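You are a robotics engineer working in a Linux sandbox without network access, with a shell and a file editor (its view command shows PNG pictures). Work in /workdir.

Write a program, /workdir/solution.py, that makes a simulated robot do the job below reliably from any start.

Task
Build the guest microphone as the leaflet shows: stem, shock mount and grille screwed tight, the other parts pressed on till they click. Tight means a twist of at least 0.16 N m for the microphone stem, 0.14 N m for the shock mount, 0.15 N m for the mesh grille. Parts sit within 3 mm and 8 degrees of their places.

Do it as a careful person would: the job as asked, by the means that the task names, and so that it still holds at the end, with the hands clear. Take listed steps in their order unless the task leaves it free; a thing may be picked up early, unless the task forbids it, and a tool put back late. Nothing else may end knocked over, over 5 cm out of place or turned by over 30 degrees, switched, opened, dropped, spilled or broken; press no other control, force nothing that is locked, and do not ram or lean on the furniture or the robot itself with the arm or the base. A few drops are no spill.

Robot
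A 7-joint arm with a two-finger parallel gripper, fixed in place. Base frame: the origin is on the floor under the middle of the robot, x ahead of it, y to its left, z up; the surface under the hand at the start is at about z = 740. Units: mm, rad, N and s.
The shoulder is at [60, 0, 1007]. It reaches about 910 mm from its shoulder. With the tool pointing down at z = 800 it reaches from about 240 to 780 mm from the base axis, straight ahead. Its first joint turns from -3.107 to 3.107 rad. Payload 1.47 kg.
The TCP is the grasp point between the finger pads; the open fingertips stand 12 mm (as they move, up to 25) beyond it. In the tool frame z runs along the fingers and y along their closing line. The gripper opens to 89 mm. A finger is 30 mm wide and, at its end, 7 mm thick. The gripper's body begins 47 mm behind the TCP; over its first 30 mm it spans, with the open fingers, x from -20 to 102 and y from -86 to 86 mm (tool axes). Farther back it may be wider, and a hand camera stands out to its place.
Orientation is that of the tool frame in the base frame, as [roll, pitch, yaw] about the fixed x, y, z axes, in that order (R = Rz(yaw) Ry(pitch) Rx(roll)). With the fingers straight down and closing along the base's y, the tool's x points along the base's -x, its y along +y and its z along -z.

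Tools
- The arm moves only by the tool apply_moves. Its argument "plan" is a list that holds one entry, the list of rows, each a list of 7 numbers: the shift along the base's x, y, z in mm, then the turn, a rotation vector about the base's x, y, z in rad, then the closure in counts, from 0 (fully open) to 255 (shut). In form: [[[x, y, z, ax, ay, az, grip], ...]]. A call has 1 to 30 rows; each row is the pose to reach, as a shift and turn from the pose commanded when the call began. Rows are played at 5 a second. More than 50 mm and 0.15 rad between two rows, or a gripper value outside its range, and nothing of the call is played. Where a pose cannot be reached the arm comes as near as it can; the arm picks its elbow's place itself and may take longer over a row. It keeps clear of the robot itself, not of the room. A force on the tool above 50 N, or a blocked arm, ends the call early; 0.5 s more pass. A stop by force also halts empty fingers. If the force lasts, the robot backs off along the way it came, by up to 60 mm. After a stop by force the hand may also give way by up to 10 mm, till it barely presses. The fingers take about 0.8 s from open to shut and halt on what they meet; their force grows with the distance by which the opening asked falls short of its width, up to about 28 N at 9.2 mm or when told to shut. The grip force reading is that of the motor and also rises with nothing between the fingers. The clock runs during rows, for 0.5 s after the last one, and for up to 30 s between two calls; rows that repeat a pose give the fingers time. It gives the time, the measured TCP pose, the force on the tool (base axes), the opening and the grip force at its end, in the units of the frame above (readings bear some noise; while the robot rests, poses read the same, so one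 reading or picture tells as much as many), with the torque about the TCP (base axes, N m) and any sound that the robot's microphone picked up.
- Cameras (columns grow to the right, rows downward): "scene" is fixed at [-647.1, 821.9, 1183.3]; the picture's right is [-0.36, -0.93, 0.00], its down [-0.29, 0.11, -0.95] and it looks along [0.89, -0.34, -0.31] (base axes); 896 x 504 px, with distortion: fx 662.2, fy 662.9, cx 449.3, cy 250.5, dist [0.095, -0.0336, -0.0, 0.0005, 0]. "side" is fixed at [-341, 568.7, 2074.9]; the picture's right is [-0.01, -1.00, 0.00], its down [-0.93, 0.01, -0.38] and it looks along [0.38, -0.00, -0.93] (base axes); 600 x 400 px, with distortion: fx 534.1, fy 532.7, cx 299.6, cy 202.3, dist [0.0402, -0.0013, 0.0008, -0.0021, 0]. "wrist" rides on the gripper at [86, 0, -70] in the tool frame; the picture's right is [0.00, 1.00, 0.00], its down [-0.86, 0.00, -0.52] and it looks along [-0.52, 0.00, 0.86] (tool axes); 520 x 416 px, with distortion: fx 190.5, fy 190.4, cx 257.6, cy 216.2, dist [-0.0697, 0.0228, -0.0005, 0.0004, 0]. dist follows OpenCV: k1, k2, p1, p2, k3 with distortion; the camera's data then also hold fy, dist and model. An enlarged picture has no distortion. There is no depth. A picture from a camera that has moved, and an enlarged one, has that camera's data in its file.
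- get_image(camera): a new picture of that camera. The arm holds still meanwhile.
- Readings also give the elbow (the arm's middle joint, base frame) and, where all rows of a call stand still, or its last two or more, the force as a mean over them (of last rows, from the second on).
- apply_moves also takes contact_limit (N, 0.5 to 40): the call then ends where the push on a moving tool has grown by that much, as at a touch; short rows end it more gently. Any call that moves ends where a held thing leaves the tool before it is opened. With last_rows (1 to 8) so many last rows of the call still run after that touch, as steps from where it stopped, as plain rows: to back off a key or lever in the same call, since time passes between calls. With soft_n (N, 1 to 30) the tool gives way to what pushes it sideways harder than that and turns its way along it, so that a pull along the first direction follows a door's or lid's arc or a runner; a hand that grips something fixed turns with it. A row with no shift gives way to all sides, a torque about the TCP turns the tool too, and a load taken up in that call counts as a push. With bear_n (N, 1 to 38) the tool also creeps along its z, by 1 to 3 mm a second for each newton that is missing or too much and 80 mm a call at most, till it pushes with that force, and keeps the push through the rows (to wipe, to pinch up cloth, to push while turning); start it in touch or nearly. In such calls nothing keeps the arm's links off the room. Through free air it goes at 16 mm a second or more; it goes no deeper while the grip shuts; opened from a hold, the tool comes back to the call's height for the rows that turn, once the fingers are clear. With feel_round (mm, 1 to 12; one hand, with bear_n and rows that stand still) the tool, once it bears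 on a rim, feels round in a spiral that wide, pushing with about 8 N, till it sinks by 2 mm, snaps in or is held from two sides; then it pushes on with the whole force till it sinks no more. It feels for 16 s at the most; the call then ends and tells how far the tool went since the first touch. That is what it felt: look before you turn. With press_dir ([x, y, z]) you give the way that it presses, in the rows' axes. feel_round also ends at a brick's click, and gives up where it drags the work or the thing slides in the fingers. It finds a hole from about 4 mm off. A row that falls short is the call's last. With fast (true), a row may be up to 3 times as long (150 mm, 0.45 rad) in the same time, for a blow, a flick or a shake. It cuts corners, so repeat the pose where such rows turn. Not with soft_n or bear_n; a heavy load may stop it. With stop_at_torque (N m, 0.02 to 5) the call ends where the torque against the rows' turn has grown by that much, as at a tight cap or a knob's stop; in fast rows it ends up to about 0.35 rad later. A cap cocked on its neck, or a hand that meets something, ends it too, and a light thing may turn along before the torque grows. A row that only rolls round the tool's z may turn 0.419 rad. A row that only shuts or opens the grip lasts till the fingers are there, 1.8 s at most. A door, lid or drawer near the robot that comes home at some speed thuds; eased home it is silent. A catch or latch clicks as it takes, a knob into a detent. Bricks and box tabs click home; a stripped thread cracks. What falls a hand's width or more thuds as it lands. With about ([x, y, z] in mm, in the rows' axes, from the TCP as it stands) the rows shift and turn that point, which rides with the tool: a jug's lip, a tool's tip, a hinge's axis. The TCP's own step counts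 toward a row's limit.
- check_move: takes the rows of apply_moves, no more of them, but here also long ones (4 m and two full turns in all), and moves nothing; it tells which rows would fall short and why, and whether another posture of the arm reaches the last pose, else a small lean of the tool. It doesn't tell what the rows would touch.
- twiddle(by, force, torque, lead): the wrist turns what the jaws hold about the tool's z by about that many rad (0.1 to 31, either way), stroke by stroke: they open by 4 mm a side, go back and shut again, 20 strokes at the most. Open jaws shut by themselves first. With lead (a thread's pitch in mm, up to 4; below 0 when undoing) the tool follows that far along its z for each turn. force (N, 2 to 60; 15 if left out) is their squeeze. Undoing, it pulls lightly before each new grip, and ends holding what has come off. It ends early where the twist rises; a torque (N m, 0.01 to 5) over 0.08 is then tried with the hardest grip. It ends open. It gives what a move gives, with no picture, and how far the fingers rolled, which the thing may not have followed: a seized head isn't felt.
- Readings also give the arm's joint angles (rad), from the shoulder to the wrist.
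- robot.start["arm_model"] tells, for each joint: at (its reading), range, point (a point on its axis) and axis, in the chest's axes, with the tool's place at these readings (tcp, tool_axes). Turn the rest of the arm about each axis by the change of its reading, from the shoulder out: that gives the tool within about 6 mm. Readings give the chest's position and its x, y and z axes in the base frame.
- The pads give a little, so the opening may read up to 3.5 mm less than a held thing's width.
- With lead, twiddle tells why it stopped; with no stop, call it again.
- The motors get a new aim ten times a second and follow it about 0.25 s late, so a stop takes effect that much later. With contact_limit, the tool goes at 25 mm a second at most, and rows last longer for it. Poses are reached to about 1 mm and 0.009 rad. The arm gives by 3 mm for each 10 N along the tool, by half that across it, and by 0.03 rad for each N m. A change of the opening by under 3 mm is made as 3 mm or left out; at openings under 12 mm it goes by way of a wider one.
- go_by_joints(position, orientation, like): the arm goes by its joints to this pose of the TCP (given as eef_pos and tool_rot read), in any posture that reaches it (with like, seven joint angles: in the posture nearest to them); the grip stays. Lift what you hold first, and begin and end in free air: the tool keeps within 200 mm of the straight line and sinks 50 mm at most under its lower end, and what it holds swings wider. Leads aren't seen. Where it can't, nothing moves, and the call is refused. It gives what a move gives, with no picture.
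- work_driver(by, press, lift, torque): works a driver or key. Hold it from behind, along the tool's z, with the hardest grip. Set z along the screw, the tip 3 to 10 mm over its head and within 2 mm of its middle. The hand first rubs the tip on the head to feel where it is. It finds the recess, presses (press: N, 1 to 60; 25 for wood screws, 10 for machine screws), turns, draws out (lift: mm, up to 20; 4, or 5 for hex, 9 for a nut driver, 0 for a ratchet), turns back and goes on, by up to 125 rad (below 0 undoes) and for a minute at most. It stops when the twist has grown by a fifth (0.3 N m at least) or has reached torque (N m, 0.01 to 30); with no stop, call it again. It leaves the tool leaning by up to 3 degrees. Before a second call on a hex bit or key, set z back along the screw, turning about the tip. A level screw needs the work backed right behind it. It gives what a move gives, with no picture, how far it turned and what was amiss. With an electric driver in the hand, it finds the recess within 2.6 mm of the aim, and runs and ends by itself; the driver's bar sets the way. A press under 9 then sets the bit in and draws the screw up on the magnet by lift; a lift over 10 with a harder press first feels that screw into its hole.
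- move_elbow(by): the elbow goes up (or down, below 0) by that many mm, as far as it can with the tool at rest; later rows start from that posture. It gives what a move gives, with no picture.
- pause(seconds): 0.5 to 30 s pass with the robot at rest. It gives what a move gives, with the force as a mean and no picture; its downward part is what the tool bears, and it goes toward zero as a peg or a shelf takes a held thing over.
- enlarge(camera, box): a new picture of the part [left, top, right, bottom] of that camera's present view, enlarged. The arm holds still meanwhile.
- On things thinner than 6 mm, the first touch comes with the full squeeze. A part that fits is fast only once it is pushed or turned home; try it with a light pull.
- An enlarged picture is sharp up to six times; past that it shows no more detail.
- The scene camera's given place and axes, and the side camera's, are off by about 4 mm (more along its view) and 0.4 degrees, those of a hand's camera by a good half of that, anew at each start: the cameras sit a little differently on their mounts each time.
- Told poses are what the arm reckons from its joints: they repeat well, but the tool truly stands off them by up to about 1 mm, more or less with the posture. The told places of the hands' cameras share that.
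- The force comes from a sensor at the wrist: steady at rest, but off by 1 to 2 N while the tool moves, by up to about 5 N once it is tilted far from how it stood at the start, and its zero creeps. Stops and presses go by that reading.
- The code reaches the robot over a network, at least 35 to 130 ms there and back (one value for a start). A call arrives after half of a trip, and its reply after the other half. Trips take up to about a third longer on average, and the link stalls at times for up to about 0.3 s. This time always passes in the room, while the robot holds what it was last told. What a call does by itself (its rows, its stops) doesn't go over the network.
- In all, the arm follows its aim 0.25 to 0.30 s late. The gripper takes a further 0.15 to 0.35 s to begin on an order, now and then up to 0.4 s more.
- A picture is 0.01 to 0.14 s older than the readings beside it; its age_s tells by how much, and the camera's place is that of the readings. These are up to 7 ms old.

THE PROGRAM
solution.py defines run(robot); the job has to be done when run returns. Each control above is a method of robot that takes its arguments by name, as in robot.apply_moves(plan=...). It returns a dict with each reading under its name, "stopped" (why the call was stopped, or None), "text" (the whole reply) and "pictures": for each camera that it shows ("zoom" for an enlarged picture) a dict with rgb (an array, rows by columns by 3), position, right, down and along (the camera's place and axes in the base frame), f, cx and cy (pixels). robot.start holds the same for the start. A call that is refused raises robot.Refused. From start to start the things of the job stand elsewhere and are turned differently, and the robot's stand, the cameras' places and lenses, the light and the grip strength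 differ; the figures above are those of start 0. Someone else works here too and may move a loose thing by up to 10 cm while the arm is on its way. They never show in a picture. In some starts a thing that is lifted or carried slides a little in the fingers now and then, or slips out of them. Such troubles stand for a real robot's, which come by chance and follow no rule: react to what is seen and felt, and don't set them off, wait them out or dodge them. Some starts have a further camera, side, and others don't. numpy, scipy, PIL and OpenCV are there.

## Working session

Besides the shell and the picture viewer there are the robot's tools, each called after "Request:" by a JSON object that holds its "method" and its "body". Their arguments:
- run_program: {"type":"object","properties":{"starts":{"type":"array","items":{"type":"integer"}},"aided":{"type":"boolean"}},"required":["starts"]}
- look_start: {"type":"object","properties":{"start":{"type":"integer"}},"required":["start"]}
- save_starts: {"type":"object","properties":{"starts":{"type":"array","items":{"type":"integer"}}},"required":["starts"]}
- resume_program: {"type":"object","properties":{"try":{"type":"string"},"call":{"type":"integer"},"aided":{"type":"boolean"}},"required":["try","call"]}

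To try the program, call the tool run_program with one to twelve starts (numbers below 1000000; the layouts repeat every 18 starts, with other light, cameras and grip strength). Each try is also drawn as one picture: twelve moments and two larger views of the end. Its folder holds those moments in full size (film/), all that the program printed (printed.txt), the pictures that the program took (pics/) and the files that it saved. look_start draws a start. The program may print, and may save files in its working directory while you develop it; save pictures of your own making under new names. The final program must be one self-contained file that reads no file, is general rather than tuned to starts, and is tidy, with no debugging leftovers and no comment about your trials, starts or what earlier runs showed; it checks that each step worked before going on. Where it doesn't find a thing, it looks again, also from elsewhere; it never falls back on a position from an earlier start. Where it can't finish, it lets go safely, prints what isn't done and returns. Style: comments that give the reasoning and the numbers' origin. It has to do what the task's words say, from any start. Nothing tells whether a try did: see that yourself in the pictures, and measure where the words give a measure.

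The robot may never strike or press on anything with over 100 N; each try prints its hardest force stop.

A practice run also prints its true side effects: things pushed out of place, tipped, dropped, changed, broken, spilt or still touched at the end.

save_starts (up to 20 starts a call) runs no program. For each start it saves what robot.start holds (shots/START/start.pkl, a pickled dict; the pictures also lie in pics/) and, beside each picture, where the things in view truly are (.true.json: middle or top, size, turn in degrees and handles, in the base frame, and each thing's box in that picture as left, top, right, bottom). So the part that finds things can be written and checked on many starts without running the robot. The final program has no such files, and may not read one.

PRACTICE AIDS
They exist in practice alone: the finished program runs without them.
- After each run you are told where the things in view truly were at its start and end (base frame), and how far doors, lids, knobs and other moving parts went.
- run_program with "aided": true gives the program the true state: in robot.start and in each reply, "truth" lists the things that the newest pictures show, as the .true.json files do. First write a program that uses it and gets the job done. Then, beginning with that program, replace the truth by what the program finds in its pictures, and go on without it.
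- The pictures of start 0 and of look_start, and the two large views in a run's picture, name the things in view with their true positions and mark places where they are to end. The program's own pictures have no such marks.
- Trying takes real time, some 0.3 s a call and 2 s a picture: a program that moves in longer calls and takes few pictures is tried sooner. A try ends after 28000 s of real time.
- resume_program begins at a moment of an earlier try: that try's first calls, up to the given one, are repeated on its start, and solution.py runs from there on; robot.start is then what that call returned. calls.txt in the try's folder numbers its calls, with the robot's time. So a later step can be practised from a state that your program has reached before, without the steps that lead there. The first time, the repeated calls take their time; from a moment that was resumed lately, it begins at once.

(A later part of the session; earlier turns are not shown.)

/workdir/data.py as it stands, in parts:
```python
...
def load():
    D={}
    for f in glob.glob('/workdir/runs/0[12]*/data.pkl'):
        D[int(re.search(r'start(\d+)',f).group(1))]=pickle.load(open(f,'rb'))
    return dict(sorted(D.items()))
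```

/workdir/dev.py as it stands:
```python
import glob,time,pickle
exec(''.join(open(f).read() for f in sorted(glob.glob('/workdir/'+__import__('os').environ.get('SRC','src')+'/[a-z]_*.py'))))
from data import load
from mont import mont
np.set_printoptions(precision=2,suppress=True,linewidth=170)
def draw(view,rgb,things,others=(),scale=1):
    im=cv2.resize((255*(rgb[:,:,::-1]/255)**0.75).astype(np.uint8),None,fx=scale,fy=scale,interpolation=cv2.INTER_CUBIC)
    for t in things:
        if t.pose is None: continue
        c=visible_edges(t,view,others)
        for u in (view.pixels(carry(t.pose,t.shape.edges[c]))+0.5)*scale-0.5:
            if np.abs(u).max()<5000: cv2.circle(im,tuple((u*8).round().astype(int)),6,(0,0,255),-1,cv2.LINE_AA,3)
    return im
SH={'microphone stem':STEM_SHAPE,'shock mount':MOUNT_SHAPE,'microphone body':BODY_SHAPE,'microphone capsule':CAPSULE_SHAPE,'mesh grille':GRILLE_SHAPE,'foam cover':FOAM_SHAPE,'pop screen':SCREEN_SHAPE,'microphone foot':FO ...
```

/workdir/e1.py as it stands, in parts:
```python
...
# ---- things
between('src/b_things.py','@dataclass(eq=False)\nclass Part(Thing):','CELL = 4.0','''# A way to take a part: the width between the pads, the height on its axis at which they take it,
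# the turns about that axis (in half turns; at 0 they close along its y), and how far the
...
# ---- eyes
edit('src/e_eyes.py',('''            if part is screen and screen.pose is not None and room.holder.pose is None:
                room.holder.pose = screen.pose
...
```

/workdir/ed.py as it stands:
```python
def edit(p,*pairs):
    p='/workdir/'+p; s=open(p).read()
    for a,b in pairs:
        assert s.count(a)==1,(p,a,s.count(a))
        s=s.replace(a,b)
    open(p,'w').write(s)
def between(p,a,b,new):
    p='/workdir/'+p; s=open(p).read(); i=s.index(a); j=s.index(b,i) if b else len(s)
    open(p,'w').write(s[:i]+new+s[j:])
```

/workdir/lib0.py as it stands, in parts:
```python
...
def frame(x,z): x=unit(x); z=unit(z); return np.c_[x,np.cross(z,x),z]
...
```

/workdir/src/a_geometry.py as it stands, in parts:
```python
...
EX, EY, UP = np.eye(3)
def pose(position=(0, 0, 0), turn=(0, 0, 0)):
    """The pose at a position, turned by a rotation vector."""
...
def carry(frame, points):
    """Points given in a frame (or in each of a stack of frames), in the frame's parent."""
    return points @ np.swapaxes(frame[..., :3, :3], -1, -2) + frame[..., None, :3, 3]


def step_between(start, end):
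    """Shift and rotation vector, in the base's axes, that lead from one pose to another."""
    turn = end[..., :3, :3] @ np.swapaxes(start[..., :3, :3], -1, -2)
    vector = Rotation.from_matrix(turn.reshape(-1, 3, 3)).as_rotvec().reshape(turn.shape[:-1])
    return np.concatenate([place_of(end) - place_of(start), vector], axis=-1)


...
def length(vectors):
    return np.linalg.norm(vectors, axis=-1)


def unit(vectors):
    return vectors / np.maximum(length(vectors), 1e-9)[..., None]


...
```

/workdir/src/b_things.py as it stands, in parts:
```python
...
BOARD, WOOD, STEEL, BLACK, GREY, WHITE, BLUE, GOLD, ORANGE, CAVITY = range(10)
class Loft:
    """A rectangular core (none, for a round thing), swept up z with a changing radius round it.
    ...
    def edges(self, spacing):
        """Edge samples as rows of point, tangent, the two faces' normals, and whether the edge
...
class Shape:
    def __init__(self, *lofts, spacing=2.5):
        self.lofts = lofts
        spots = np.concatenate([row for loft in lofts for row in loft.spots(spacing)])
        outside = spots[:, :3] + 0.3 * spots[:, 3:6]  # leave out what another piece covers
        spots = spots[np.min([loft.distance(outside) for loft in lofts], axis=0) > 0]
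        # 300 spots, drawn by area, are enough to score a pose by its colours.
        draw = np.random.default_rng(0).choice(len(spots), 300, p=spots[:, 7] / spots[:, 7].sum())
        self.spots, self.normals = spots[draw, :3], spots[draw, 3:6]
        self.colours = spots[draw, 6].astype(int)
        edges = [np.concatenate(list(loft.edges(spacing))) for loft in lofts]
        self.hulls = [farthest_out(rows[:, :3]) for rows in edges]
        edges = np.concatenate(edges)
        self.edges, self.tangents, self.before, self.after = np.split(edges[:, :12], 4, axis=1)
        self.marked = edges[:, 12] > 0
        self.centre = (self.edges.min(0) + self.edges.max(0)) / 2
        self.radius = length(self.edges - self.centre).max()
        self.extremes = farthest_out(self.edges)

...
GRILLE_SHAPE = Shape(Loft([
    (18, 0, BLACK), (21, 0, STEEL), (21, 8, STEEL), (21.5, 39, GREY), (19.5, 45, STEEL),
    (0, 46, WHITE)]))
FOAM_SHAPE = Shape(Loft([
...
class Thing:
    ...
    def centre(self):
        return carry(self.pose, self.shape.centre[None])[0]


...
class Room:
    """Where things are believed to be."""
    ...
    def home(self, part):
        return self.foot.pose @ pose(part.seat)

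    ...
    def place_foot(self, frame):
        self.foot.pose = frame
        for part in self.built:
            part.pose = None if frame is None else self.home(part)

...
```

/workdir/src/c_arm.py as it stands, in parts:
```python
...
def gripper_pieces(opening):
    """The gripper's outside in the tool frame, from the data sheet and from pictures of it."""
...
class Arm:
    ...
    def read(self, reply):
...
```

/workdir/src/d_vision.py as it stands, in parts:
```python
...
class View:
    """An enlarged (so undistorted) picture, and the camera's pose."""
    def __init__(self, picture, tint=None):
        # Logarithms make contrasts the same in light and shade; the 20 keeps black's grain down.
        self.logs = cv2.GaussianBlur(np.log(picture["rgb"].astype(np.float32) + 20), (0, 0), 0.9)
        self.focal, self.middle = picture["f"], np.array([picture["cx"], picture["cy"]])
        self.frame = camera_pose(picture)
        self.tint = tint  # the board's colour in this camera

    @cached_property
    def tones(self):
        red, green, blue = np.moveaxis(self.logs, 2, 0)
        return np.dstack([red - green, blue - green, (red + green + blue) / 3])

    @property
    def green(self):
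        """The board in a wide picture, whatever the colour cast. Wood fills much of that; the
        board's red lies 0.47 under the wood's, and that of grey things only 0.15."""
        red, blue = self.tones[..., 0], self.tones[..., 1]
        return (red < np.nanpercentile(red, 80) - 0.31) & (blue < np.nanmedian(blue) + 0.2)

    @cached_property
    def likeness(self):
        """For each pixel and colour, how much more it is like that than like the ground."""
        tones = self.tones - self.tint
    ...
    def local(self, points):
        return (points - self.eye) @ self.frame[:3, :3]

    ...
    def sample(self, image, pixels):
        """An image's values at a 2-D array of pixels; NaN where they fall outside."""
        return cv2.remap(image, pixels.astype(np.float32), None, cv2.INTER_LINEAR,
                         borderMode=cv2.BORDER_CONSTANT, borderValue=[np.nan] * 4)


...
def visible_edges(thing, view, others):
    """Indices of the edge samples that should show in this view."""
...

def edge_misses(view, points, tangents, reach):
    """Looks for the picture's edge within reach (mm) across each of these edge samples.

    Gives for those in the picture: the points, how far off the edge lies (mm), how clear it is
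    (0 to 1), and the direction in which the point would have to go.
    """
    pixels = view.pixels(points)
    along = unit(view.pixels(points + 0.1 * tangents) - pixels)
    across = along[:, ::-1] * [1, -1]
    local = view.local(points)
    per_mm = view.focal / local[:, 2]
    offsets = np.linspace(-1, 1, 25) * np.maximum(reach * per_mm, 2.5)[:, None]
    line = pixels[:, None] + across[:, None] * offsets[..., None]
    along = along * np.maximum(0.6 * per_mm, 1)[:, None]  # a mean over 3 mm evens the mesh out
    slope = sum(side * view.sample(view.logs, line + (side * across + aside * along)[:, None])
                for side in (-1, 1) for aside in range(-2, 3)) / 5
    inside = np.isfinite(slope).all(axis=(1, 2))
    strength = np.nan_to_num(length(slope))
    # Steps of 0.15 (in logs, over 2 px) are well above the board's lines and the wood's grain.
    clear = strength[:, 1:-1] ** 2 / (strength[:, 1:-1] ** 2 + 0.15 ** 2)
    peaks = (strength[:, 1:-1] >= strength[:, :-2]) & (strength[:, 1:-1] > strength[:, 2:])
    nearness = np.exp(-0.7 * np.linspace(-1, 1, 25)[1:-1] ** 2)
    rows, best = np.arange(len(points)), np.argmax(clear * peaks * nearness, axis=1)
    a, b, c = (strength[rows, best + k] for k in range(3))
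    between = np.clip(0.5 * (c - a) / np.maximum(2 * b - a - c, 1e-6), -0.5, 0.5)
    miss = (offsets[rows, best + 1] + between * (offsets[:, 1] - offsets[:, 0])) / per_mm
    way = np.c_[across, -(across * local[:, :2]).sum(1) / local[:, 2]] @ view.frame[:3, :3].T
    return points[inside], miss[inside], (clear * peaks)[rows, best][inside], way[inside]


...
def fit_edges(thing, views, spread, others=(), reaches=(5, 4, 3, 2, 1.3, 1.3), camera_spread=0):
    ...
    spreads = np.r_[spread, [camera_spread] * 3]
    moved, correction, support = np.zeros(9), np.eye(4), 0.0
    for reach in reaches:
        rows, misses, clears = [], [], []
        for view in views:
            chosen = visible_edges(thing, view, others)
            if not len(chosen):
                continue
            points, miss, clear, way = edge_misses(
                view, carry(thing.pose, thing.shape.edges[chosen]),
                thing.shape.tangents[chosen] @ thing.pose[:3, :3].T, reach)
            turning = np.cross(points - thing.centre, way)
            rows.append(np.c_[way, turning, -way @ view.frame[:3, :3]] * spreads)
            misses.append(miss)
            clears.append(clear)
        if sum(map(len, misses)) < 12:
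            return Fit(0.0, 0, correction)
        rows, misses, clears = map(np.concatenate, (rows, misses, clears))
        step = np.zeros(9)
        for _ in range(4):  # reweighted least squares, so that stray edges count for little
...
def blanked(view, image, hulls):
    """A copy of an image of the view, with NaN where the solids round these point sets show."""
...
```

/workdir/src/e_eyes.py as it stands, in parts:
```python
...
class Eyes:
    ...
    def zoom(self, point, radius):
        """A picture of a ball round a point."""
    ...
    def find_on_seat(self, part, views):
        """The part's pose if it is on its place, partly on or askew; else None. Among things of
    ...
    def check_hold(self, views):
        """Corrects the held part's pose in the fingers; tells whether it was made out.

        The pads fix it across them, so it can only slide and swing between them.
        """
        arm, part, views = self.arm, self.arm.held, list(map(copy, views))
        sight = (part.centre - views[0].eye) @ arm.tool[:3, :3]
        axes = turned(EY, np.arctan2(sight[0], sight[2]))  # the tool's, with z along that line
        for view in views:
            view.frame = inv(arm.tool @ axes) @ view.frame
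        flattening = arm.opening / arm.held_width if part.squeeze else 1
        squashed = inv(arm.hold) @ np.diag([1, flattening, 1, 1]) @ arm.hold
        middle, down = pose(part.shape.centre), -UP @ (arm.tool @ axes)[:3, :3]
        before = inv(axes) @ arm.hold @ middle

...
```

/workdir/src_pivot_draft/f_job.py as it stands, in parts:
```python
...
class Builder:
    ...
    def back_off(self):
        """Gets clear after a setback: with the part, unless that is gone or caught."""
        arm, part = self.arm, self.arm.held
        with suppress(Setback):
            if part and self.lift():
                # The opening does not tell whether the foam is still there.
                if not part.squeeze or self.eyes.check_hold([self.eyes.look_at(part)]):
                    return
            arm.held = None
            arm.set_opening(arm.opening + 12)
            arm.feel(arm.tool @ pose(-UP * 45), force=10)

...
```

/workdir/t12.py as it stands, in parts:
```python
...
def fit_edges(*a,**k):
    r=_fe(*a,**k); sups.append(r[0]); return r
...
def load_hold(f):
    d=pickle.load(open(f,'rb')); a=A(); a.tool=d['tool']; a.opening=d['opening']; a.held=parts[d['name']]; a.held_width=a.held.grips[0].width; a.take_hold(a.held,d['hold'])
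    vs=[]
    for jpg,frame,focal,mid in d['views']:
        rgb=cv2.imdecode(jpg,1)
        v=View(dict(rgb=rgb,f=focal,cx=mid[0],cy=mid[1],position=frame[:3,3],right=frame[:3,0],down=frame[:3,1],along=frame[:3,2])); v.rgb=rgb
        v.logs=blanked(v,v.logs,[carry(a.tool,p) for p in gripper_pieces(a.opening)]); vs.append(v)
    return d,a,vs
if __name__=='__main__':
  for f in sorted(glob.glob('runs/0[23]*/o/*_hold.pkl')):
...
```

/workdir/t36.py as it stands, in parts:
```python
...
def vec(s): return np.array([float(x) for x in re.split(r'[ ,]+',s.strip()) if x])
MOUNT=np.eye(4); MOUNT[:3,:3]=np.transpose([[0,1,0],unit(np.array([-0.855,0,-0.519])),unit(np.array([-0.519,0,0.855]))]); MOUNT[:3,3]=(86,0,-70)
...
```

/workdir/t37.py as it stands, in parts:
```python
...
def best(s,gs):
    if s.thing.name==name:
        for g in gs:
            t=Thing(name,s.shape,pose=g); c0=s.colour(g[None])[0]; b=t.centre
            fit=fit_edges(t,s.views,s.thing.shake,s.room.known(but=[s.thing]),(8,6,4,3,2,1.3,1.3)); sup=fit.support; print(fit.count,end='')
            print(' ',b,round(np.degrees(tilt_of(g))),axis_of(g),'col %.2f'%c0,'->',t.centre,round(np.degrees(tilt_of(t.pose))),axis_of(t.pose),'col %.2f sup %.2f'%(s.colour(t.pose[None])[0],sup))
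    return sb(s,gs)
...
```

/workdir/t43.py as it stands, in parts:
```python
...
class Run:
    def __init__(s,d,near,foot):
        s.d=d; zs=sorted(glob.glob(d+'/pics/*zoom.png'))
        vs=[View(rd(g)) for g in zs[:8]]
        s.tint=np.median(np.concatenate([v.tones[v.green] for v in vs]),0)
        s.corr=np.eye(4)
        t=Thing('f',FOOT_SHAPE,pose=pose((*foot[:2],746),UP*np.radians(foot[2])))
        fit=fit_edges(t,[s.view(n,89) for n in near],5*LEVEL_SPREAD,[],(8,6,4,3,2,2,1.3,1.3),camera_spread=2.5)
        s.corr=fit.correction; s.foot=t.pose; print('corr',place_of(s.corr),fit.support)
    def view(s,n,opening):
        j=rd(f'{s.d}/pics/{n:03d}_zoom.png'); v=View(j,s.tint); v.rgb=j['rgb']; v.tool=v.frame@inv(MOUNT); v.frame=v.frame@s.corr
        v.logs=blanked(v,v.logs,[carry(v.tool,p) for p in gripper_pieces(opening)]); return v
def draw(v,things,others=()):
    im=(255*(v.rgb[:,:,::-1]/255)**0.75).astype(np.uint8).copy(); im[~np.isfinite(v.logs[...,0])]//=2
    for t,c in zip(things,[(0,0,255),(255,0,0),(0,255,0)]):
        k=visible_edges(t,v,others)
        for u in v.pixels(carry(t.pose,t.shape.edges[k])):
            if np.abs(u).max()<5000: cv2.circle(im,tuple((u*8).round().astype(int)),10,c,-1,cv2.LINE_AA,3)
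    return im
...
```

```bash
cd /workdir && cat > t46.py <<'E'
"""support of the true hold against false ones, for several coarsenesses"""
from t12 import *
from multiprocessing import Pool
def coarse(v,point,per_mm):
    w=copy(v); k=per_mm*v.local(point)[2]/v.focal
    if k<1:
        w.logs=cv2.resize(v.logs,None,fx=k,fy=k,interpolation=cv2.INTER_AREA)
        w.logs=cv2.GaussianBlur(w.logs,(3,3),0.7)
        w.focal,w.middle=v.focal*k,(v.middle+0.5)*k-0.5
    return w
if __name__=='__main__':
    fs=[f for f in sorted(glob.glob('runs/06*/o/*_hold.pkl')) if 'grille' in pickle.load(open(f,'rb'))['name']][::13]
    rows=[]
    for f in fs[:4]:
        d,a,vs=load_hold(f); v=vs[-1]; print(v.focal/v.local(a.held.centre)[2]); row=[]
        for pm in (100,2.5,1.6,1.1):
            w=coarse(v,a.held.centre,pm); L=np.nan_to_num(w.logs)
            g=np.sqrt(((L[2:,1:-1]-L[:-2,1:-1])**2).sum(2)+((L[1:-1,2:]-L[1:-1,:-2])**2).sum(2))
            row.append(cv2.resize((255*g**2/(g**2+.15**2)).astype(np.uint8),(330,264),interpolation=cv2.INTER_NEAREST)[...,None].repeat(3,2))
        rows.append(np.hstack([cv2.resize(v.rgb[:,:,::-1],(330,264))]+row))
    cv2.imwrite('v/m.jpg',np.vstack(rows))
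E
python t46.py
```

```text
4.510486842408356
4.781981690804546
4.371987354631501
4.524211206722068
```

View /workdir/v/m.jpg

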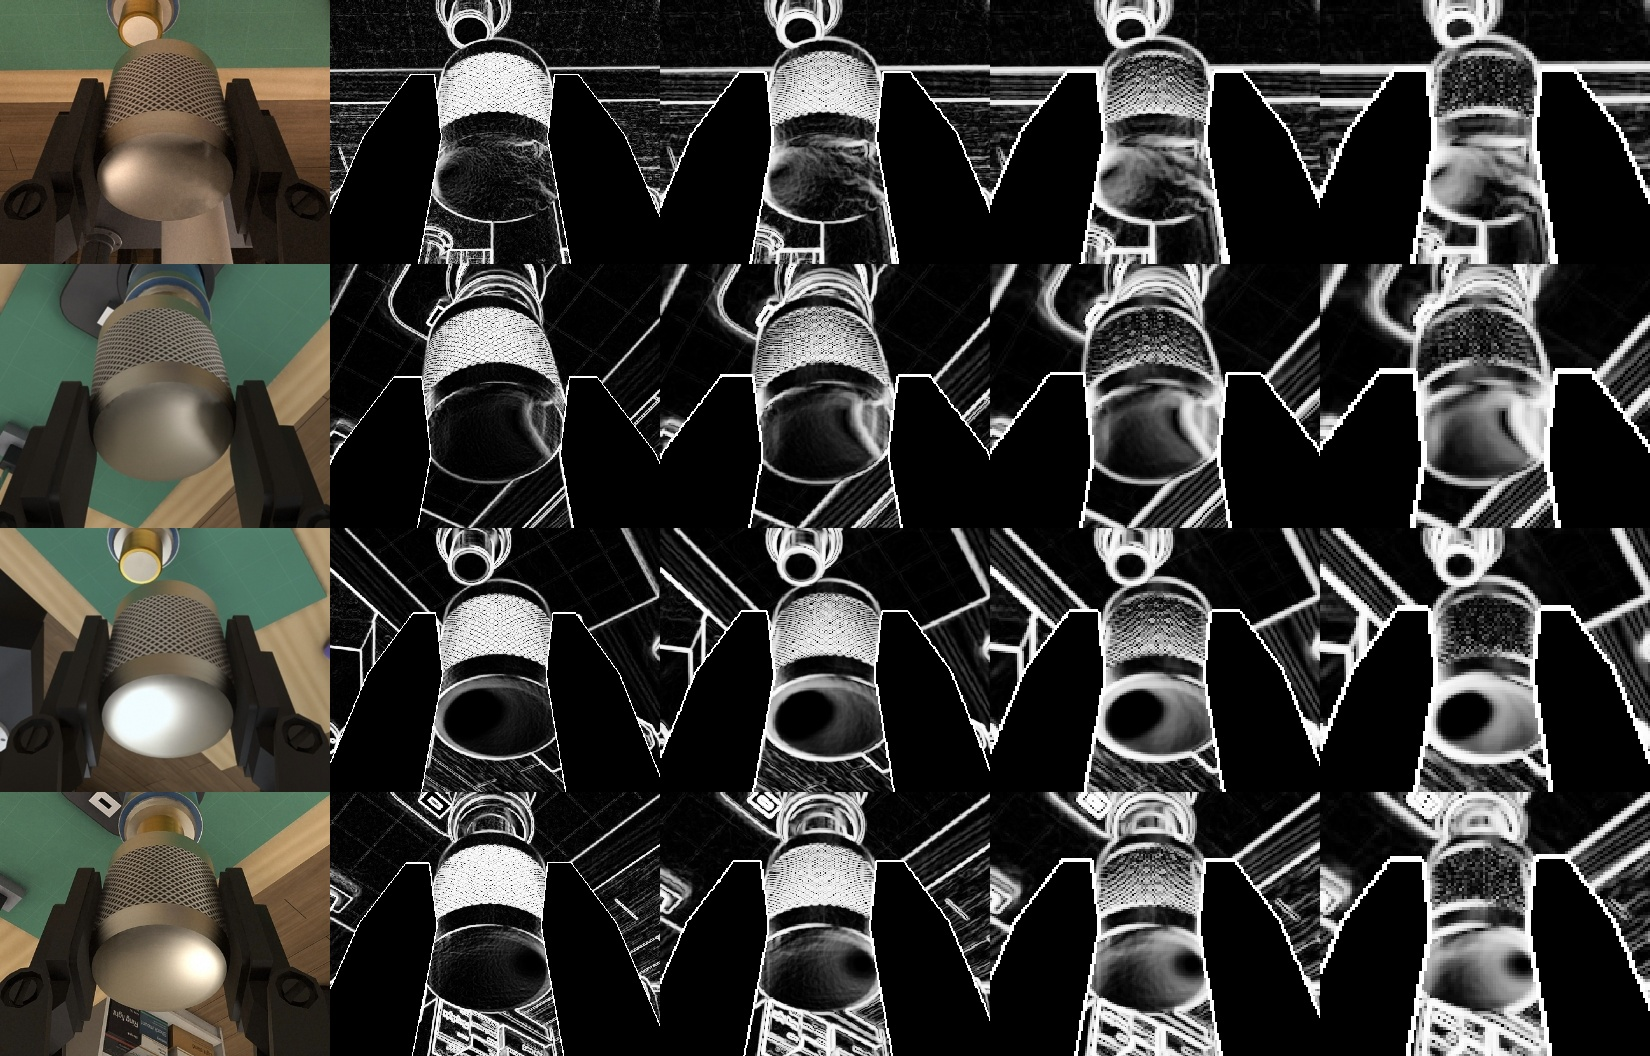

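```bash
cd /workdir && cat > t46.py <<'E'
from t12 import *
def plain(v,point,mm):
    w=copy(v); k=max(1,int(round(mm*v.focal/v.local(point)[2])))//2*2+1
    ker=cv2.getStructuringElement(cv2.MORPH_ELLIPSE,(k,k))
    w.logs=cv2.morphologyEx(np.nan_to_num(v.logs,nan=9),cv2.MORPH_OPEN,ker)+0*v.logs
    return w
if __name__=='__main__':
    fs=[f for f in sorted(glob.glob('runs/06*/o/*_hold.pkl')) if 'grille' in pickle.load(open(f,'rb'))['name']][::13]
    rows=[]
    for f in fs[1:4]:
        d,a,vs=load_hold(f); v=vs[-1]; row=[]
        for pm in (1.6,2.4,3.2):
            w=plain(v,a.held.centre,pm); L=np.nan_to_num(w.logs)
            g=np.sqrt(((L[2:,1:-1]-L[:-2,1:-1])**2).sum(2)+((L[1:-1,2:]-L[1:-1,:-2])**2).sum(2))
            row.append(cv2.resize((255*g**2/(g**2+.15**2)).astype(np.uint8),(390,312),interpolation=cv2.INTER_AREA)[...,None].repeat(3,2))
        rows.append(np.hstack([cv2.resize((np.exp(L)-20).clip(0,255).astype(np.uint8)[:,:,::-1],(390,312))]+row))
    cv2.imwrite('v/m.jpg',np.vstack(rows))
E
python t46.py
```

```text
(no output)
```

View /workdir/v/m.jpg

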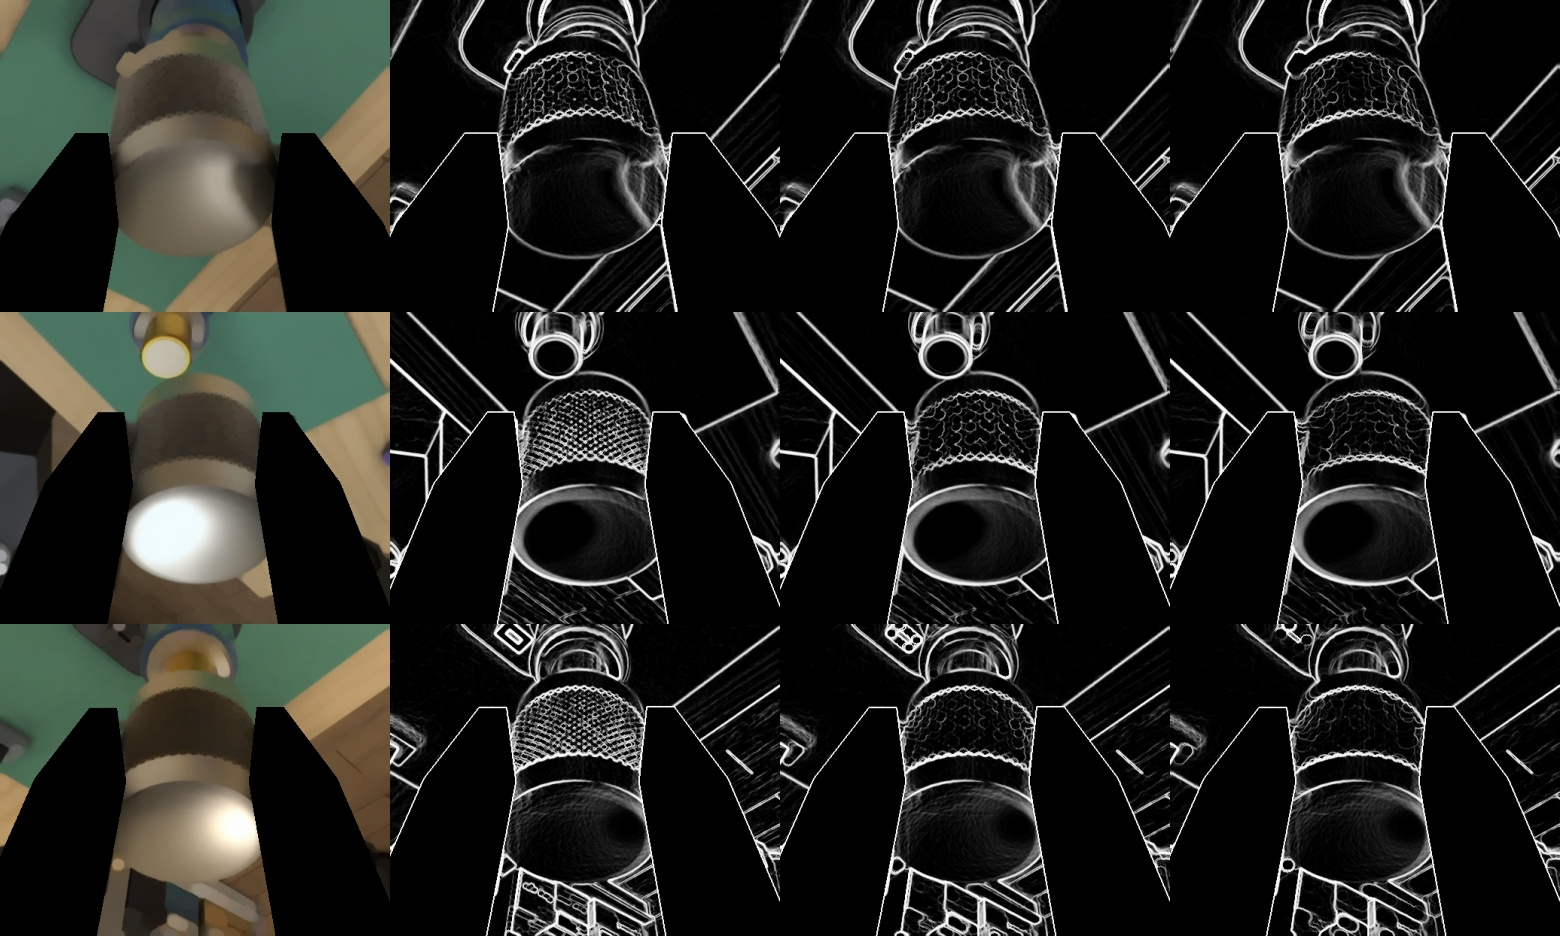

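```bash
cd /workdir && python - <<'E'
from ed import *
edit('src/b_things.py',
("""    def __init__(self, *lofts, spacing=2.5):
        self.lofts = lofts
""","""    def __init__(self, *lofts, spacing=2.5, weave=0.0):
        self.lofts = lofts
        self.weave = weave  # the pitch of a wire mesh on it
"""),
("""    (0, 46, WHITE)]))""","""    (0, 46, WHITE)]), weave=3.2)"""))
edit('src/d_vision.py',
("""        self.tint = tint  # the board's colour in this camera
""","""        self.tint = tint  # the board's colour in this camera
        self._evened = {}
"""),
("""    @property
    def eye(self):
""",'''    def logs_for(self, thing):
        """The logs in which to look for a thing's edges. A mesh would show edges everywhere; with
        its bright wires taken out, it is a plain dark band."""
        radius = int(thing.shape.weave / 2 * self.focal / length(thing.centre - self.eye))
        if radius > 1 and radius not in self._evened:
            disc = cv2.getStructuringElement(cv2.MORPH_ELLIPSE, (2 * radius + 1,) * 2)
            dark = cv2.morphologyEx(np.nan_to_num(self.logs, nan=9), cv2.MORPH_OPEN, disc)
            self._evened[radius] = cv2.GaussianBlur(np.minimum(dark, self.logs), (5, 5), 0.9)
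        return self._evened.get(radius, self.logs)

    @property
    def eye(self):
'''),
("""def edge_misses(view, points, tangents, reach):
    \"\"\"Looks for the picture's edge within reach (mm) across each of these edge samples.
""","""def edge_misses(view, thing, chosen, reach):
    \"\"\"Looks for the picture's edge within reach (mm) across each chosen edge sample of a thing.
"""),
("""    pixels = view.pixels(points)
    along = unit(view.pixels(points + 0.1 * tangents) - pixels)
""","""    points = carry(thing.pose, thing.shape.edges[chosen])
    tangents = thing.shape.tangents[chosen] @ thing.pose[:3, :3].T
    pixels, logs = view.pixels(points), view.logs_for(thing)
    along = unit(view.pixels(points + 0.1 * tangents) - pixels)
"""),
("""  # a mean over 3 mm evens the mesh out
    slope = sum(side * view.sample(view.logs, line""","""  # a mean over 3 mm evens the grain out
    slope = sum(side * view.sample(logs, line"""),
("""            points, miss, clear, way = edge_misses(
                view, carry(thing.pose, thing.shape.edges[chosen]),
                thing.shape.tangents[chosen] @ thing.pose[:3, :3].T, reach)
""","""            points, miss, clear, way = edge_misses(view, thing, chosen, reach)
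"""))
E
python t43.py | tail -1 | cut -c1-300; time OMP_NUM_THREADS=1 timeout 570 python t45.py grille 6
```

```text
True [ 0.77 -0.18 11.42  0.    0.03  0.  ] [(np.float64(0.22), 136), (np.float64(0.34), 65), (np.float64(0.46), 40), (np.float64(0.19), 66), (np.float64(0.4), 40), (np.float64(0.08), 54), (np.float64(0.36), 36), (np.float64(0.16), 69), (np.float64(0.42), 58), (np.float64(0.16), 69), (np.float64(0.38
real	9m30.013s
user	0m0.485s
sys	0m0.173s
```

```bash
cd /workdir && pkill -f t45.py; time OMP_NUM_THREADS=1 python t45.py grille 8 0,s6,s9,s12,w.12,w-.3
```

```text
0 20 unseen 0 wrong 0 big swing 0 lat [1.  2.1] cpu 3.6 []
s6 20 unseen 0 wrong 0 big swing 0 lat [1.  2.1] cpu 7.3 []
s9 20 unseen 0 wrong 0 big swing 0 lat [1.  2.1] cpu 8.9 []
s12 20 unseen 0 wrong 0 big swing 0 lat [0.9 2. ] cpu 8.9 []
w.12 20 unseen 0 wrong 20 big swing 2 lat [1.  1.7] cpu 7.5 [(1.4, 0.6, 6.9), (1.1, -1.0, 6.8), (0.4, 0.9, 6.9), (1.1, 1.0, 6.9)]
w-.3 20 unseen 0 wrong 6 big swing 6 lat [ 1.4 10.7] cpu 8.6 [(12.4, 22.8, -15.1), (0.6, 1.9, 10.9), (10.5, 21.4, -12.7), (15.1, 24.9, -16.2)]
real	8m14.752s
user	14m57.509s
sys	0m0.688s
```

```bash
cd /workdir && cat > t47.py <<'E'
"""grille supports with and without evening, in checks and holds"""
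from t36 import *
from multiprocessing import Pool
import t12
def rd(f):
    j=json.load(open(f[:-4]+'.json')); j['rgb']=cv2.imread(f)[:,:,::-1]; return j
def one(d):
    T=open(d+'/log.txt').read(); m=re.search(r'correction \[(.*?)\]',T); corr=pose(vec(m[1])[:3]); out=[]
    ns=sorted({int(os.path.basename(f)[:4]) for f in glob.glob(d+'/o/*.jpg') if 'clutter' not in f}); zs=sorted(glob.glob(d+'/pics/*zoom.png'))
    if len(ns)!=len(zs): return []
    Z=dict(zip(ns,zs)); w=89; stage=''
    for l in T.split('\n'):
        if re.match(r'(pick|insert|screw|press) ',l): stage=' '.join(l.split()[:2])
        m=re.search(r' w=([\d.]+)',l)
        if m: w=float(m[1])
        m=re.search(r'check True ([\d.]+) pic (\d+) mesh grille c=\[(.*?)\] tilt=([\d.]+) err=\[(.*?)\]',l)
        if m and float(m[4])<2:
            v=View(rd(Z[int(m[2])])); tool=v.frame@inv(MOUNT); v.frame=v.frame@corr
            v.logs=blanked(v,v.logs,[carry(tool,p) for p in gripper_pieces(w)])
            c=vec(m[3]); tc=c-vec(m[5]); r=[]
            for weave in (0,3.2):
                GRILLE_SHAPE.weave=weave; v._evened={}
                t=Thing('g',GRILLE_SHAPE,pose=pose(c-GRILLE_SHAPE.centre))
                f=fit_edges(t,[v],(0.7,0.7,0.2,0.005,0.005,0.01) if 'pick' in stage else (0.7,0.7,1.5,.01,.01,.01)); r+=[f.support,*(t.centre-tc)]
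            out.append((stage,r))
    for f in glob.glob(d+'/o/*_hold.pkl'):
        if 'grille' not in pickle.load(open(f,'rb'))['name']: continue
        D,a,vs=t12.load_hold(f); r=[]; sh=a.held.shape
        if length(a.held.centre-D['truth']['centre'])>4: continue
        for weave in (0,3.2):
            sh.weave=weave; ws=list(map(copy,vs))
            for v in ws: v.frame=inv(a.tool)@v.frame; v._evened={}
            t=Thing('g',sh,pose=a.hold); f=t12.fit_edges(t,ws,(2.5,.4,2.5,.004,.008,.004)); r+=[f.support,*((carry(a.tool,t.centre[None])[0]-D['truth']['centre'])@a.tool[:3,:3])]
        out.append(('hold',r))
    return out
if __name__=='__main__':
    R=[r for o in Pool(2).map(one,sorted(glob.glob('runs/06[0-7]*'))) for r in o]
    for s in sorted({r[0] for r in R}):
        A_=np.array([r[1] for r in R if r[0]==s])
        for k in (0,4): print(s,len(A_),'old' if k==0 else 'new',np.percentile(A_[:,k],[0,5,50]),'err',A_[:,k+1:k+4].mean(0),A_[:,k+1:k+4].std(0))
E
OMP_NUM_THREADS=1 python t47.py
```

```text
hold 106 old [0.42 0.48 0.57] err [ 0.95  0.02 -1.34] [0.99 0.5  0.53]
hold 106 new [0.24 0.4  0.48] err [ 0.94  0.01 -1.3 ] [1.01 0.5  0.48]
insert foam 111 old [0.15 0.18 0.37] err [ 0.15  0.39 -0.34] [0.9  0.87 0.45]
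insert foam 111 new [0.11 0.13 0.3 ] err [ 0.13  0.35 -0.3 ] [0.89 0.83 0.27]
pick mesh 50 old [0.49 0.52 0.57] err [0.41 0.17 0.42] [0.81 0.71 0.49]
pick mesh 50 new [0.33 0.39 0.46] err [0.43 0.16 0.42] [0.82 0.71 0.49]
screw mesh 56 old [0.53 0.53 0.58] err [0.36 0.64 1.41] [0.75 0.75 0.33]
screw mesh 56 new [0.4  0.41 0.48] err [0.34 0.66 1.39] [0.75 0.76 0.33]
```

```bash
cd /workdir && cat > t48.py <<'E'
from t12 import *
fs=[f for f in sorted(glob.glob('runs/06*/o/*_hold.pkl')) if 'grille' in pickle.load(open(f,'rb'))['name']]
res=[]; allrows=[]
for f in fs:
    D,a,vs=load_hold(f); sh=a.held.shape
    if length(a.held.centre-D['truth']['centre'])>4: continue
    ws=list(map(copy,vs))
    for v in ws: v.frame=inv(a.tool)@v.frame
    t=Thing('g',sh,pose=a.hold); ft=fit_edges(t,ws,(2.5,.4,2.5,.004,.008,.004)); ims=[]
    for v in ws:
        im=np.nan_to_num(np.exp(v.logs_for(t))-20).clip(0,255)[:,:,::-1]; im=(255*(im/255)**.6).astype(np.uint8).copy()
        p,m,c,w=edge_misses(v,t,visible_edges(t,v,()),1.3)
        loc=carry(inv(t.pose),p); allrows.append(np.c_[loc[:,2],length(loc[:,:2]),m,c,(w*unit(p-t.centre)).sum(1)])
        for u,mm,cc in zip(v.pixels(p),m,c):
            s=cc*np.exp(-(mm/.8)**2); cv2.circle(im,tuple(u.round().astype(int)),2,(0,int(255*min(1,s*1.5)),int(255*(s<.3))),-1)
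        ims.append(im)
    res.append((ft.support,f,np.hstack(ims)))
res.sort(key=lambda r:r[0]); print([(round(r[0],2),r[1][5:-9]) for r in res[:4]])
cv2.imwrite('v/m.jpg',cv2.resize(np.vstack([np.hstack([res[i][2],res[j][2]]) for i,j in ((0,1),(3,50))]),None,fx=.75,fy=.75))
A_=np.concatenate(allrows)
for name,sel in [('z0',A_[:,0]<.1),('ring side',(A_[:,0]>.1)&(A_[:,0]<7.9)),('z8',abs(A_[:,0]-8)<.1),('mesh side',(A_[:,0]>8.1)&(A_[:,0]<38.9)),('z39',abs(A_[:,0]-39)<.1),('top side',(A_[:,0]>39.1)&(A_[:,0]<44.9)),('z45',A_[:,0]>44.9)]:
    g=A_[sel]; print(name,len(g),'clear %.2f'%g[:,3].mean(),'sup %.2f'%(g[:,3]*np.exp(-(g[:,2]/.8)**2)).mean(),'outward miss %.2f'%np.average(g[:,2]*np.sign(g[:,4]),weights=g[:,3]+1e-9))
E
python t48.py
```

```text
[(np.float64(0.24), '060_start97/o/0312'), (np.float64(0.34), '065_start131/o/0338'), (np.float64(0.37), '061_start103/o/0353'), (np.float64(0.38), '061_start103/o/0349')]
z0 4209 clear 0.55 sup 0.48 outward miss 0.18
ring side 402 clear 0.57 sup 0.48 outward miss -0.08
z8 3907 clear 0.39 sup 0.17 outward miss -0.70
mesh side 80 clear 0.46 sup 0.41 outward miss 0.07
z39 2302 clear 0.81 sup 0.77 outward miss 0.11/workdir/t48.py:22: RuntimeWarning: Mean of empty slice.
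  g=A_[sel]; print(name,len(g),'clear %.2f'%g[:,3].mean(),'sup %.2f'%(g[:,3]*np.exp(-(g[:,2]/.8)**2)).mean(),'outward miss %.2f'%np.average(g[:,2]*np.sign(g[:,4]),weights=g[:,3]+1e-9))
numpy/_core/_methods.py:144: RuntimeWarning: invalid value encountered in scalar divide
  ret = ret.dtype.type(ret / rcount)
Traceback (most recent call last):
  File "/workdir/t48.py", line 22, in <module>
    g=A_[sel]; print(name,len(g),'clear %.2f'%g[:,3].mean(),'sup %.2f'%(g[:,3]*np.exp(-(g[:,2]/.8)**2)).mean(),'outward miss %.2f'%np.average(g[:,2]*np.sign(g[:,4]),weights=g[:,3]+1e-9))
                                                                                                                                   ~~~~~~~~~~^^^^^^^^^^^^^^^^^^^^^^^^^^^^^^^^^^^^^^^^^^^^
ZeroDivisionError: Weights sum to zero, can't be normalized
```

```bash
cd /workdir && cat > t49.py <<'E'
from t12 import *
fs=[f for f in sorted(glob.glob('runs/06*/o/*_hold.pkl')) if 'grille' in pickle.load(open(f,'rb'))['name']][::2]
H=[load_hold(f) for f in fs]
H=[(D,a,vs) for D,a,vs in H if length(carry(a.tool@a.hold,a.held.shape.centre[None])[0]-D['truth']['centre'])<4]
for z1,z2,z3,r2,r3 in eval(sys.argv[1]):
    sh=Shape(Loft([(18,0,BLACK),(21,0,STEEL),(21,z1,STEEL),(r2,z2,GREY),(r3,z3,STEEL),(0,46,WHITE)]),weave=3.2); S=[]; rows=[]; E=[]
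    for D,a,vs in H:
        ws=list(map(copy,vs))
        for v in ws: v.frame=inv(a.tool)@v.frame
        t=Thing('g',sh,pose=a.hold); S.append(fit_edges(t,ws,(2.5,.4,2.5,.004,.008,.004)).support)
        E.append((carry(a.tool,t.centre[None])[0]-D['truth']['centre'])@a.tool[:3,:3])
        for v in ws:
            p,m,c,w=edge_misses(v,t,visible_edges(t,v,()),1.3); loc=carry(inv(t.pose),p)
            rows.append(np.c_[loc[:,2],m*np.sign((w*unit(p-t.centre)).sum(1)),c])
    A_=np.concatenate(rows); o=''
    for z in (0,z1,z2,z3):
        g=A_[abs(A_[:,0]-z)<.1]; o+=' | %d %.2f %+.2f'%(len(g),(g[:,2]*np.exp(-(g[:,1]/.8)**2)).mean(),np.average(g[:,1],weights=g[:,2]))
    print((z1,z2,z3,r2,r3),np.percentile(S,[0,5,50]),np.mean(E,0),o)
E
OMP_NUM_THREADS=1 python t49.py '[(8,39,45,21.5,19.5),(9,39,45,21.5,19.5),(10,39,45,21.5,19.5),(11,39,45,21.5,19.5),(10,39,45,21,19.5),(10,38,45,21,19.5),(10,39,45,21,19),(10,39,44,21,20)]'
```

```text
(8, 39, 45, 21.5, 19.5) [0.34 0.41 0.48] [ 0.95 -0.03 -1.32]  | 1987 0.51 +0.19 | 1821 0.16 -0.67 | 1068 0.75 +0.10 | 1785 0.60 +0.04
(9, 39, 45, 21.5, 19.5) [0.38 0.44 0.53] [ 0.81 -0.03 -1.24]  | 1987 0.49 +0.26 | 1796 0.37 -0.52 | 1064 0.74 +0.15 | 1791 0.61 +0.04
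(10, 39, 45, 21.5, 19.5) [0.43 0.48 0.59] [ 0.98 -0.02 -1.37]  | 1986 0.52 +0.19 | 1772 0.56 -0.16 | 1063 0.75 +0.12 | 1785 0.61 +0.03
(11, 39, 45, 21.5, 19.5) [0.46 0.5  0.61] [ 1.34 -0.   -1.6 ]  | 1987 0.55 +0.02 | 1749 0.59 +0.13 | 1065 0.77 +0.03 | 1779 0.60 +0.03
(10, 39, 45, 21, 19.5) [0.41 0.46 0.57] [ 1.03 -0.01 -1.34]  | 1990 0.53 +0.16 | 1781 0.54 -0.20 | 1023 0.61 +0.39 | 1798 0.59 +0.07
(10, 38, 45, 21, 19.5) [0.43 0.49 0.6 ] [ 0.91 -0.01 -1.38]  | 1974 0.51 +0.23 | 1765 0.57 -0.11 | 1025 0.77 -0.04 | 1797 0.61 -0.02
(10, 39, 45, 21, 19) [0.43 0.46 0.56] [ 1.27 -0.01 -1.62]  | 1998 0.53 +0.12 | 1786 0.52 -0.25 | 1003 0.66 +0.32 | 1738 0.59 +0.11
(10, 39, 44, 21, 20) [0.34 0.39 0.5 ] [ 1.51 -0.01 -1.71]  | 1985 0.53 +0.16 | 1768 0.55 -0.16 | 1015 0.47 +0.53 | 1765 0.40 +0.13
```

```bash
cd /workdir && python - <<'E'
from ed import *
edit('src/b_things.py',("(21, 8, STEEL), (21.5, 39, GREY)","(21, 10.5, STEEL), (21.5, 39, GREY)"))
E
OMP_NUM_THREADS=1 python t47.py | grep new; cat > t50.py <<'E'
from t43 import *
R=Run('runs/068_start301',[24,29,34,39],(202,527,-45))
room=Room(); room.board.pose=pose((173,499,740),UP*-np.pi/4); room.built=room.parts[:4]; room.place_foot(pose((201,528,746),UP*-np.pi/4)); part=room.parts[4]
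e=Eyes.__new__(Eyes); e.room=room
g=Eyes.check_hold.__globals__; fe=g['fit_edges']; log=[]
def spy(t,*a,**k):
    r=fe(t,*a,**k); log.append(round(float(r.support),2)); return r
g['fit_edges']=spy; rows=[]
for ns in ((379,382,385),(406,409,412)):
    vs=[R.view(n,67) for n in ns]; del log[:]
    f=e.find_on_seat(part,vs); print(log, None if f is None else step_between(room.home(part),f).round(2))
    if f is not None: rows.append(np.hstack([draw(v,[Thing('g',part.shape,pose=f)],room.built) for v in vs]))
if rows: cv2.imwrite('v/m.jpg',cv2.resize(np.vstack(rows),None,fx=.7,fy=.7))
E
python t50.py
```

```text
hold 106 new [0.25 0.5  0.61] err [ 1.17  0.02 -1.47] [0.92 0.53 0.49]
insert foam 111 new [0.11 0.13 0.27] err [ 0.08  0.44 -0.4 ] [0.9  0.84 0.3 ]
pick mesh 50 new [0.33 0.36 0.46] err [0.47 0.15 0.42] [0.83 0.74 0.5 ]
screw mesh 56 new [0.36 0.39 0.46] err [0.37 0.73 1.43] [0.76 0.76 0.34]
corr [ 1.26 -0.1  -3.94] 0.6551618371193167
[0.21, 0.35, 0.38, 0.38, 0.3, 0.1, 0.14, 0.13, 0.09, 0.1, 0.16, 0.1, 0.1, 0.1] None
[0.22, 0.43, 0.43, 0.43, 0.3, 0.13, 0.13, 0.13, 0.13, 0.15, 0.11, 0.09, 0.13, 0.1] [0.56 0.24 6.29 0.08 0.15 0.03]
```

```bash
cd /workdir && cp src_bak11/d_vision.py src/d_vision.py && python - <<'E'
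from ed import *
edit('src/d_vision.py',
("""    @property
    def eye(self):
""",'''    def evened(self, thing):
        """A copy in which to tell a thing's poses apart. A mesh shows edges everywhere, and so
        suits any pose; with its bright wires taken out, it is a plain dark band."""
        view = copy(self)
        radius = int(thing.shape.weave / 2 * self.focal / length(thing.centre - self.eye))
        if radius:
            disc = cv2.getStructuringElement(cv2.MORPH_ELLIPSE, (2 * radius + 1,) * 2)
            dark = cv2.morphologyEx(np.nan_to_num(self.logs, nan=9), cv2.MORPH_OPEN, disc)
            view.logs = cv2.GaussianBlur(np.minimum(dark, self.logs), (5, 5), 0.9)
        return view

    @property
    def eye(self):
'''))
edit('src/e_eyes.py',
("""        arm, part, views = self.arm, self.arm.held, list(map(copy, views))
""","""        arm, part = self.arm, self.arm.held
        views = [view.evened(part) for view in views]
"""))
E
cat > t50.py <<'E'
from t43 import *
R=Run('runs/068_start301',[24,29,34,39],(202,527,-45))
room=Room(); room.board.pose=pose((173,499,740),UP*-np.pi/4); room.built=room.parts[:4]; room.place_foot(pose((201,528,746),UP*-np.pi/4)); part=room.parts[4]
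part.pose=home=room.home(part); rows=[]
for ns in ((379,382,385),(406,409,412)):
  for ev in (0,1):
    vs=[R.view(n,67) for n in ns]
    if ev: vs=[v.evened(part) for v in vs]
    out=[]
    for h in (0,4,8,12,16):
        t=Thing('g',part.shape,pose=home@pose(UP*h)); s=[round(fit_edges(t,vs,part.shake,room.built).support,2) for _ in range(2)]
        out.append((s[-1],s,t))
    s,_,t=max(out,key=lambda o:o[0]); print(ev,[np.array(o[1]) for o in out],step_between(home,t.pose).round(2))
    if ev: rows.append(np.hstack([draw(v,[t],room.built) for v in vs]))
cv2.imwrite('v/m.jpg',cv2.resize(np.vstack(rows),None,fx=.8,fy=.8))
E
python t50.py
```

```text
corr [ 1.26 -0.1  -3.94] 0.6551618371193167
0 [array([0.32, 0.35]), array([0.35, 0.36]), array([0.45, 0.45]), array([0.45, 0.46]), array([0.44, 0.44])] [1.02 0.37 5.69 0.08 0.15 0.04]
1 [array([0.21, 0.22]), array([0.35, 0.37]), array([0.38, 0.38]), array([0.38, 0.37]), array([0.29, 0.37])] [1.27 0.53 5.88 0.08 0.14 0.04]
0 [array([0.32, 0.51]), array([0.32, 0.51]), array([0.5, 0.5]), array([0.5, 0.5]), array([0.37, 0.51])] [0.57 0.27 6.18 0.08 0.15 0.05]
1 [array([0.22, 0.42]), array([0.43, 0.42]), array([0.43, 0.42]), array([0.43, 0.42]), array([0.3 , 0.43])] [0.44 0.3  6.38 0.08 0.15 0.03]
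```

View /workdir/v/m.jpg

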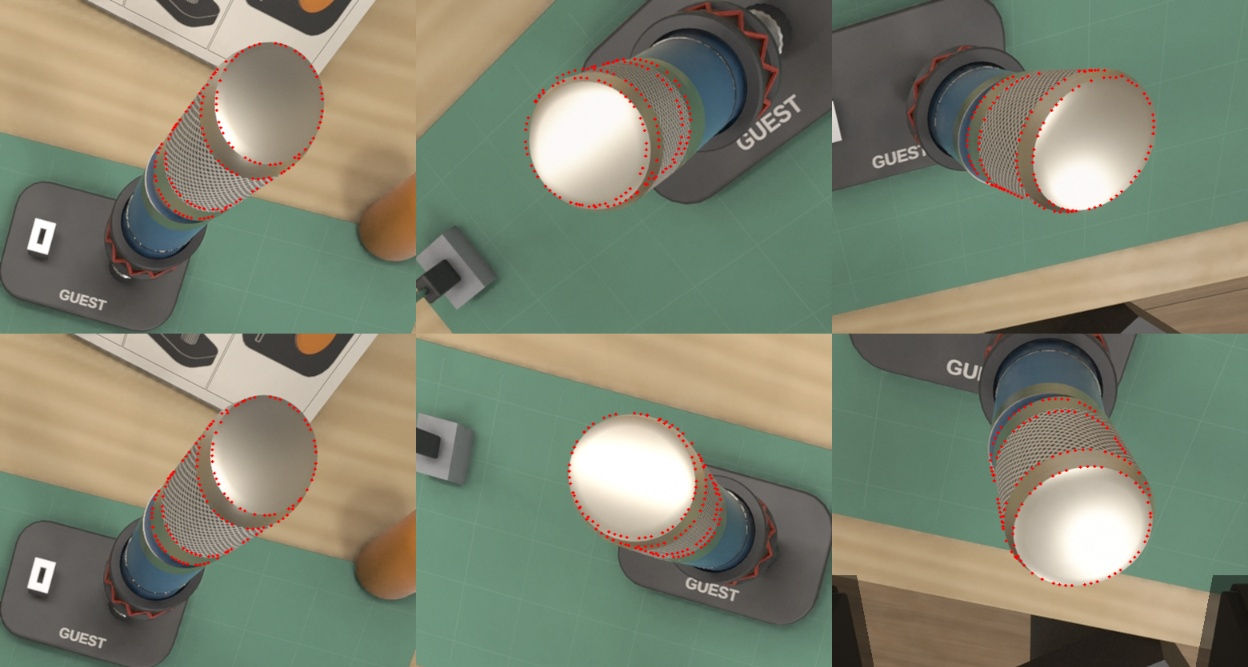

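```bash
cd /workdir && export OMP_NUM_THREADS=1 && (python t47.py | grep old; for p in grille stem mount body capsule foam screen; do echo == $p; python t45.py $p 7 0,s6,s9,s12 | cut -c1-170; done) > t45.out 2>&1; cat t45.out
```

```text
Still running in the background as job /tmp/bash_jobs.1000/3fe99846f84d (pid 30759).
```

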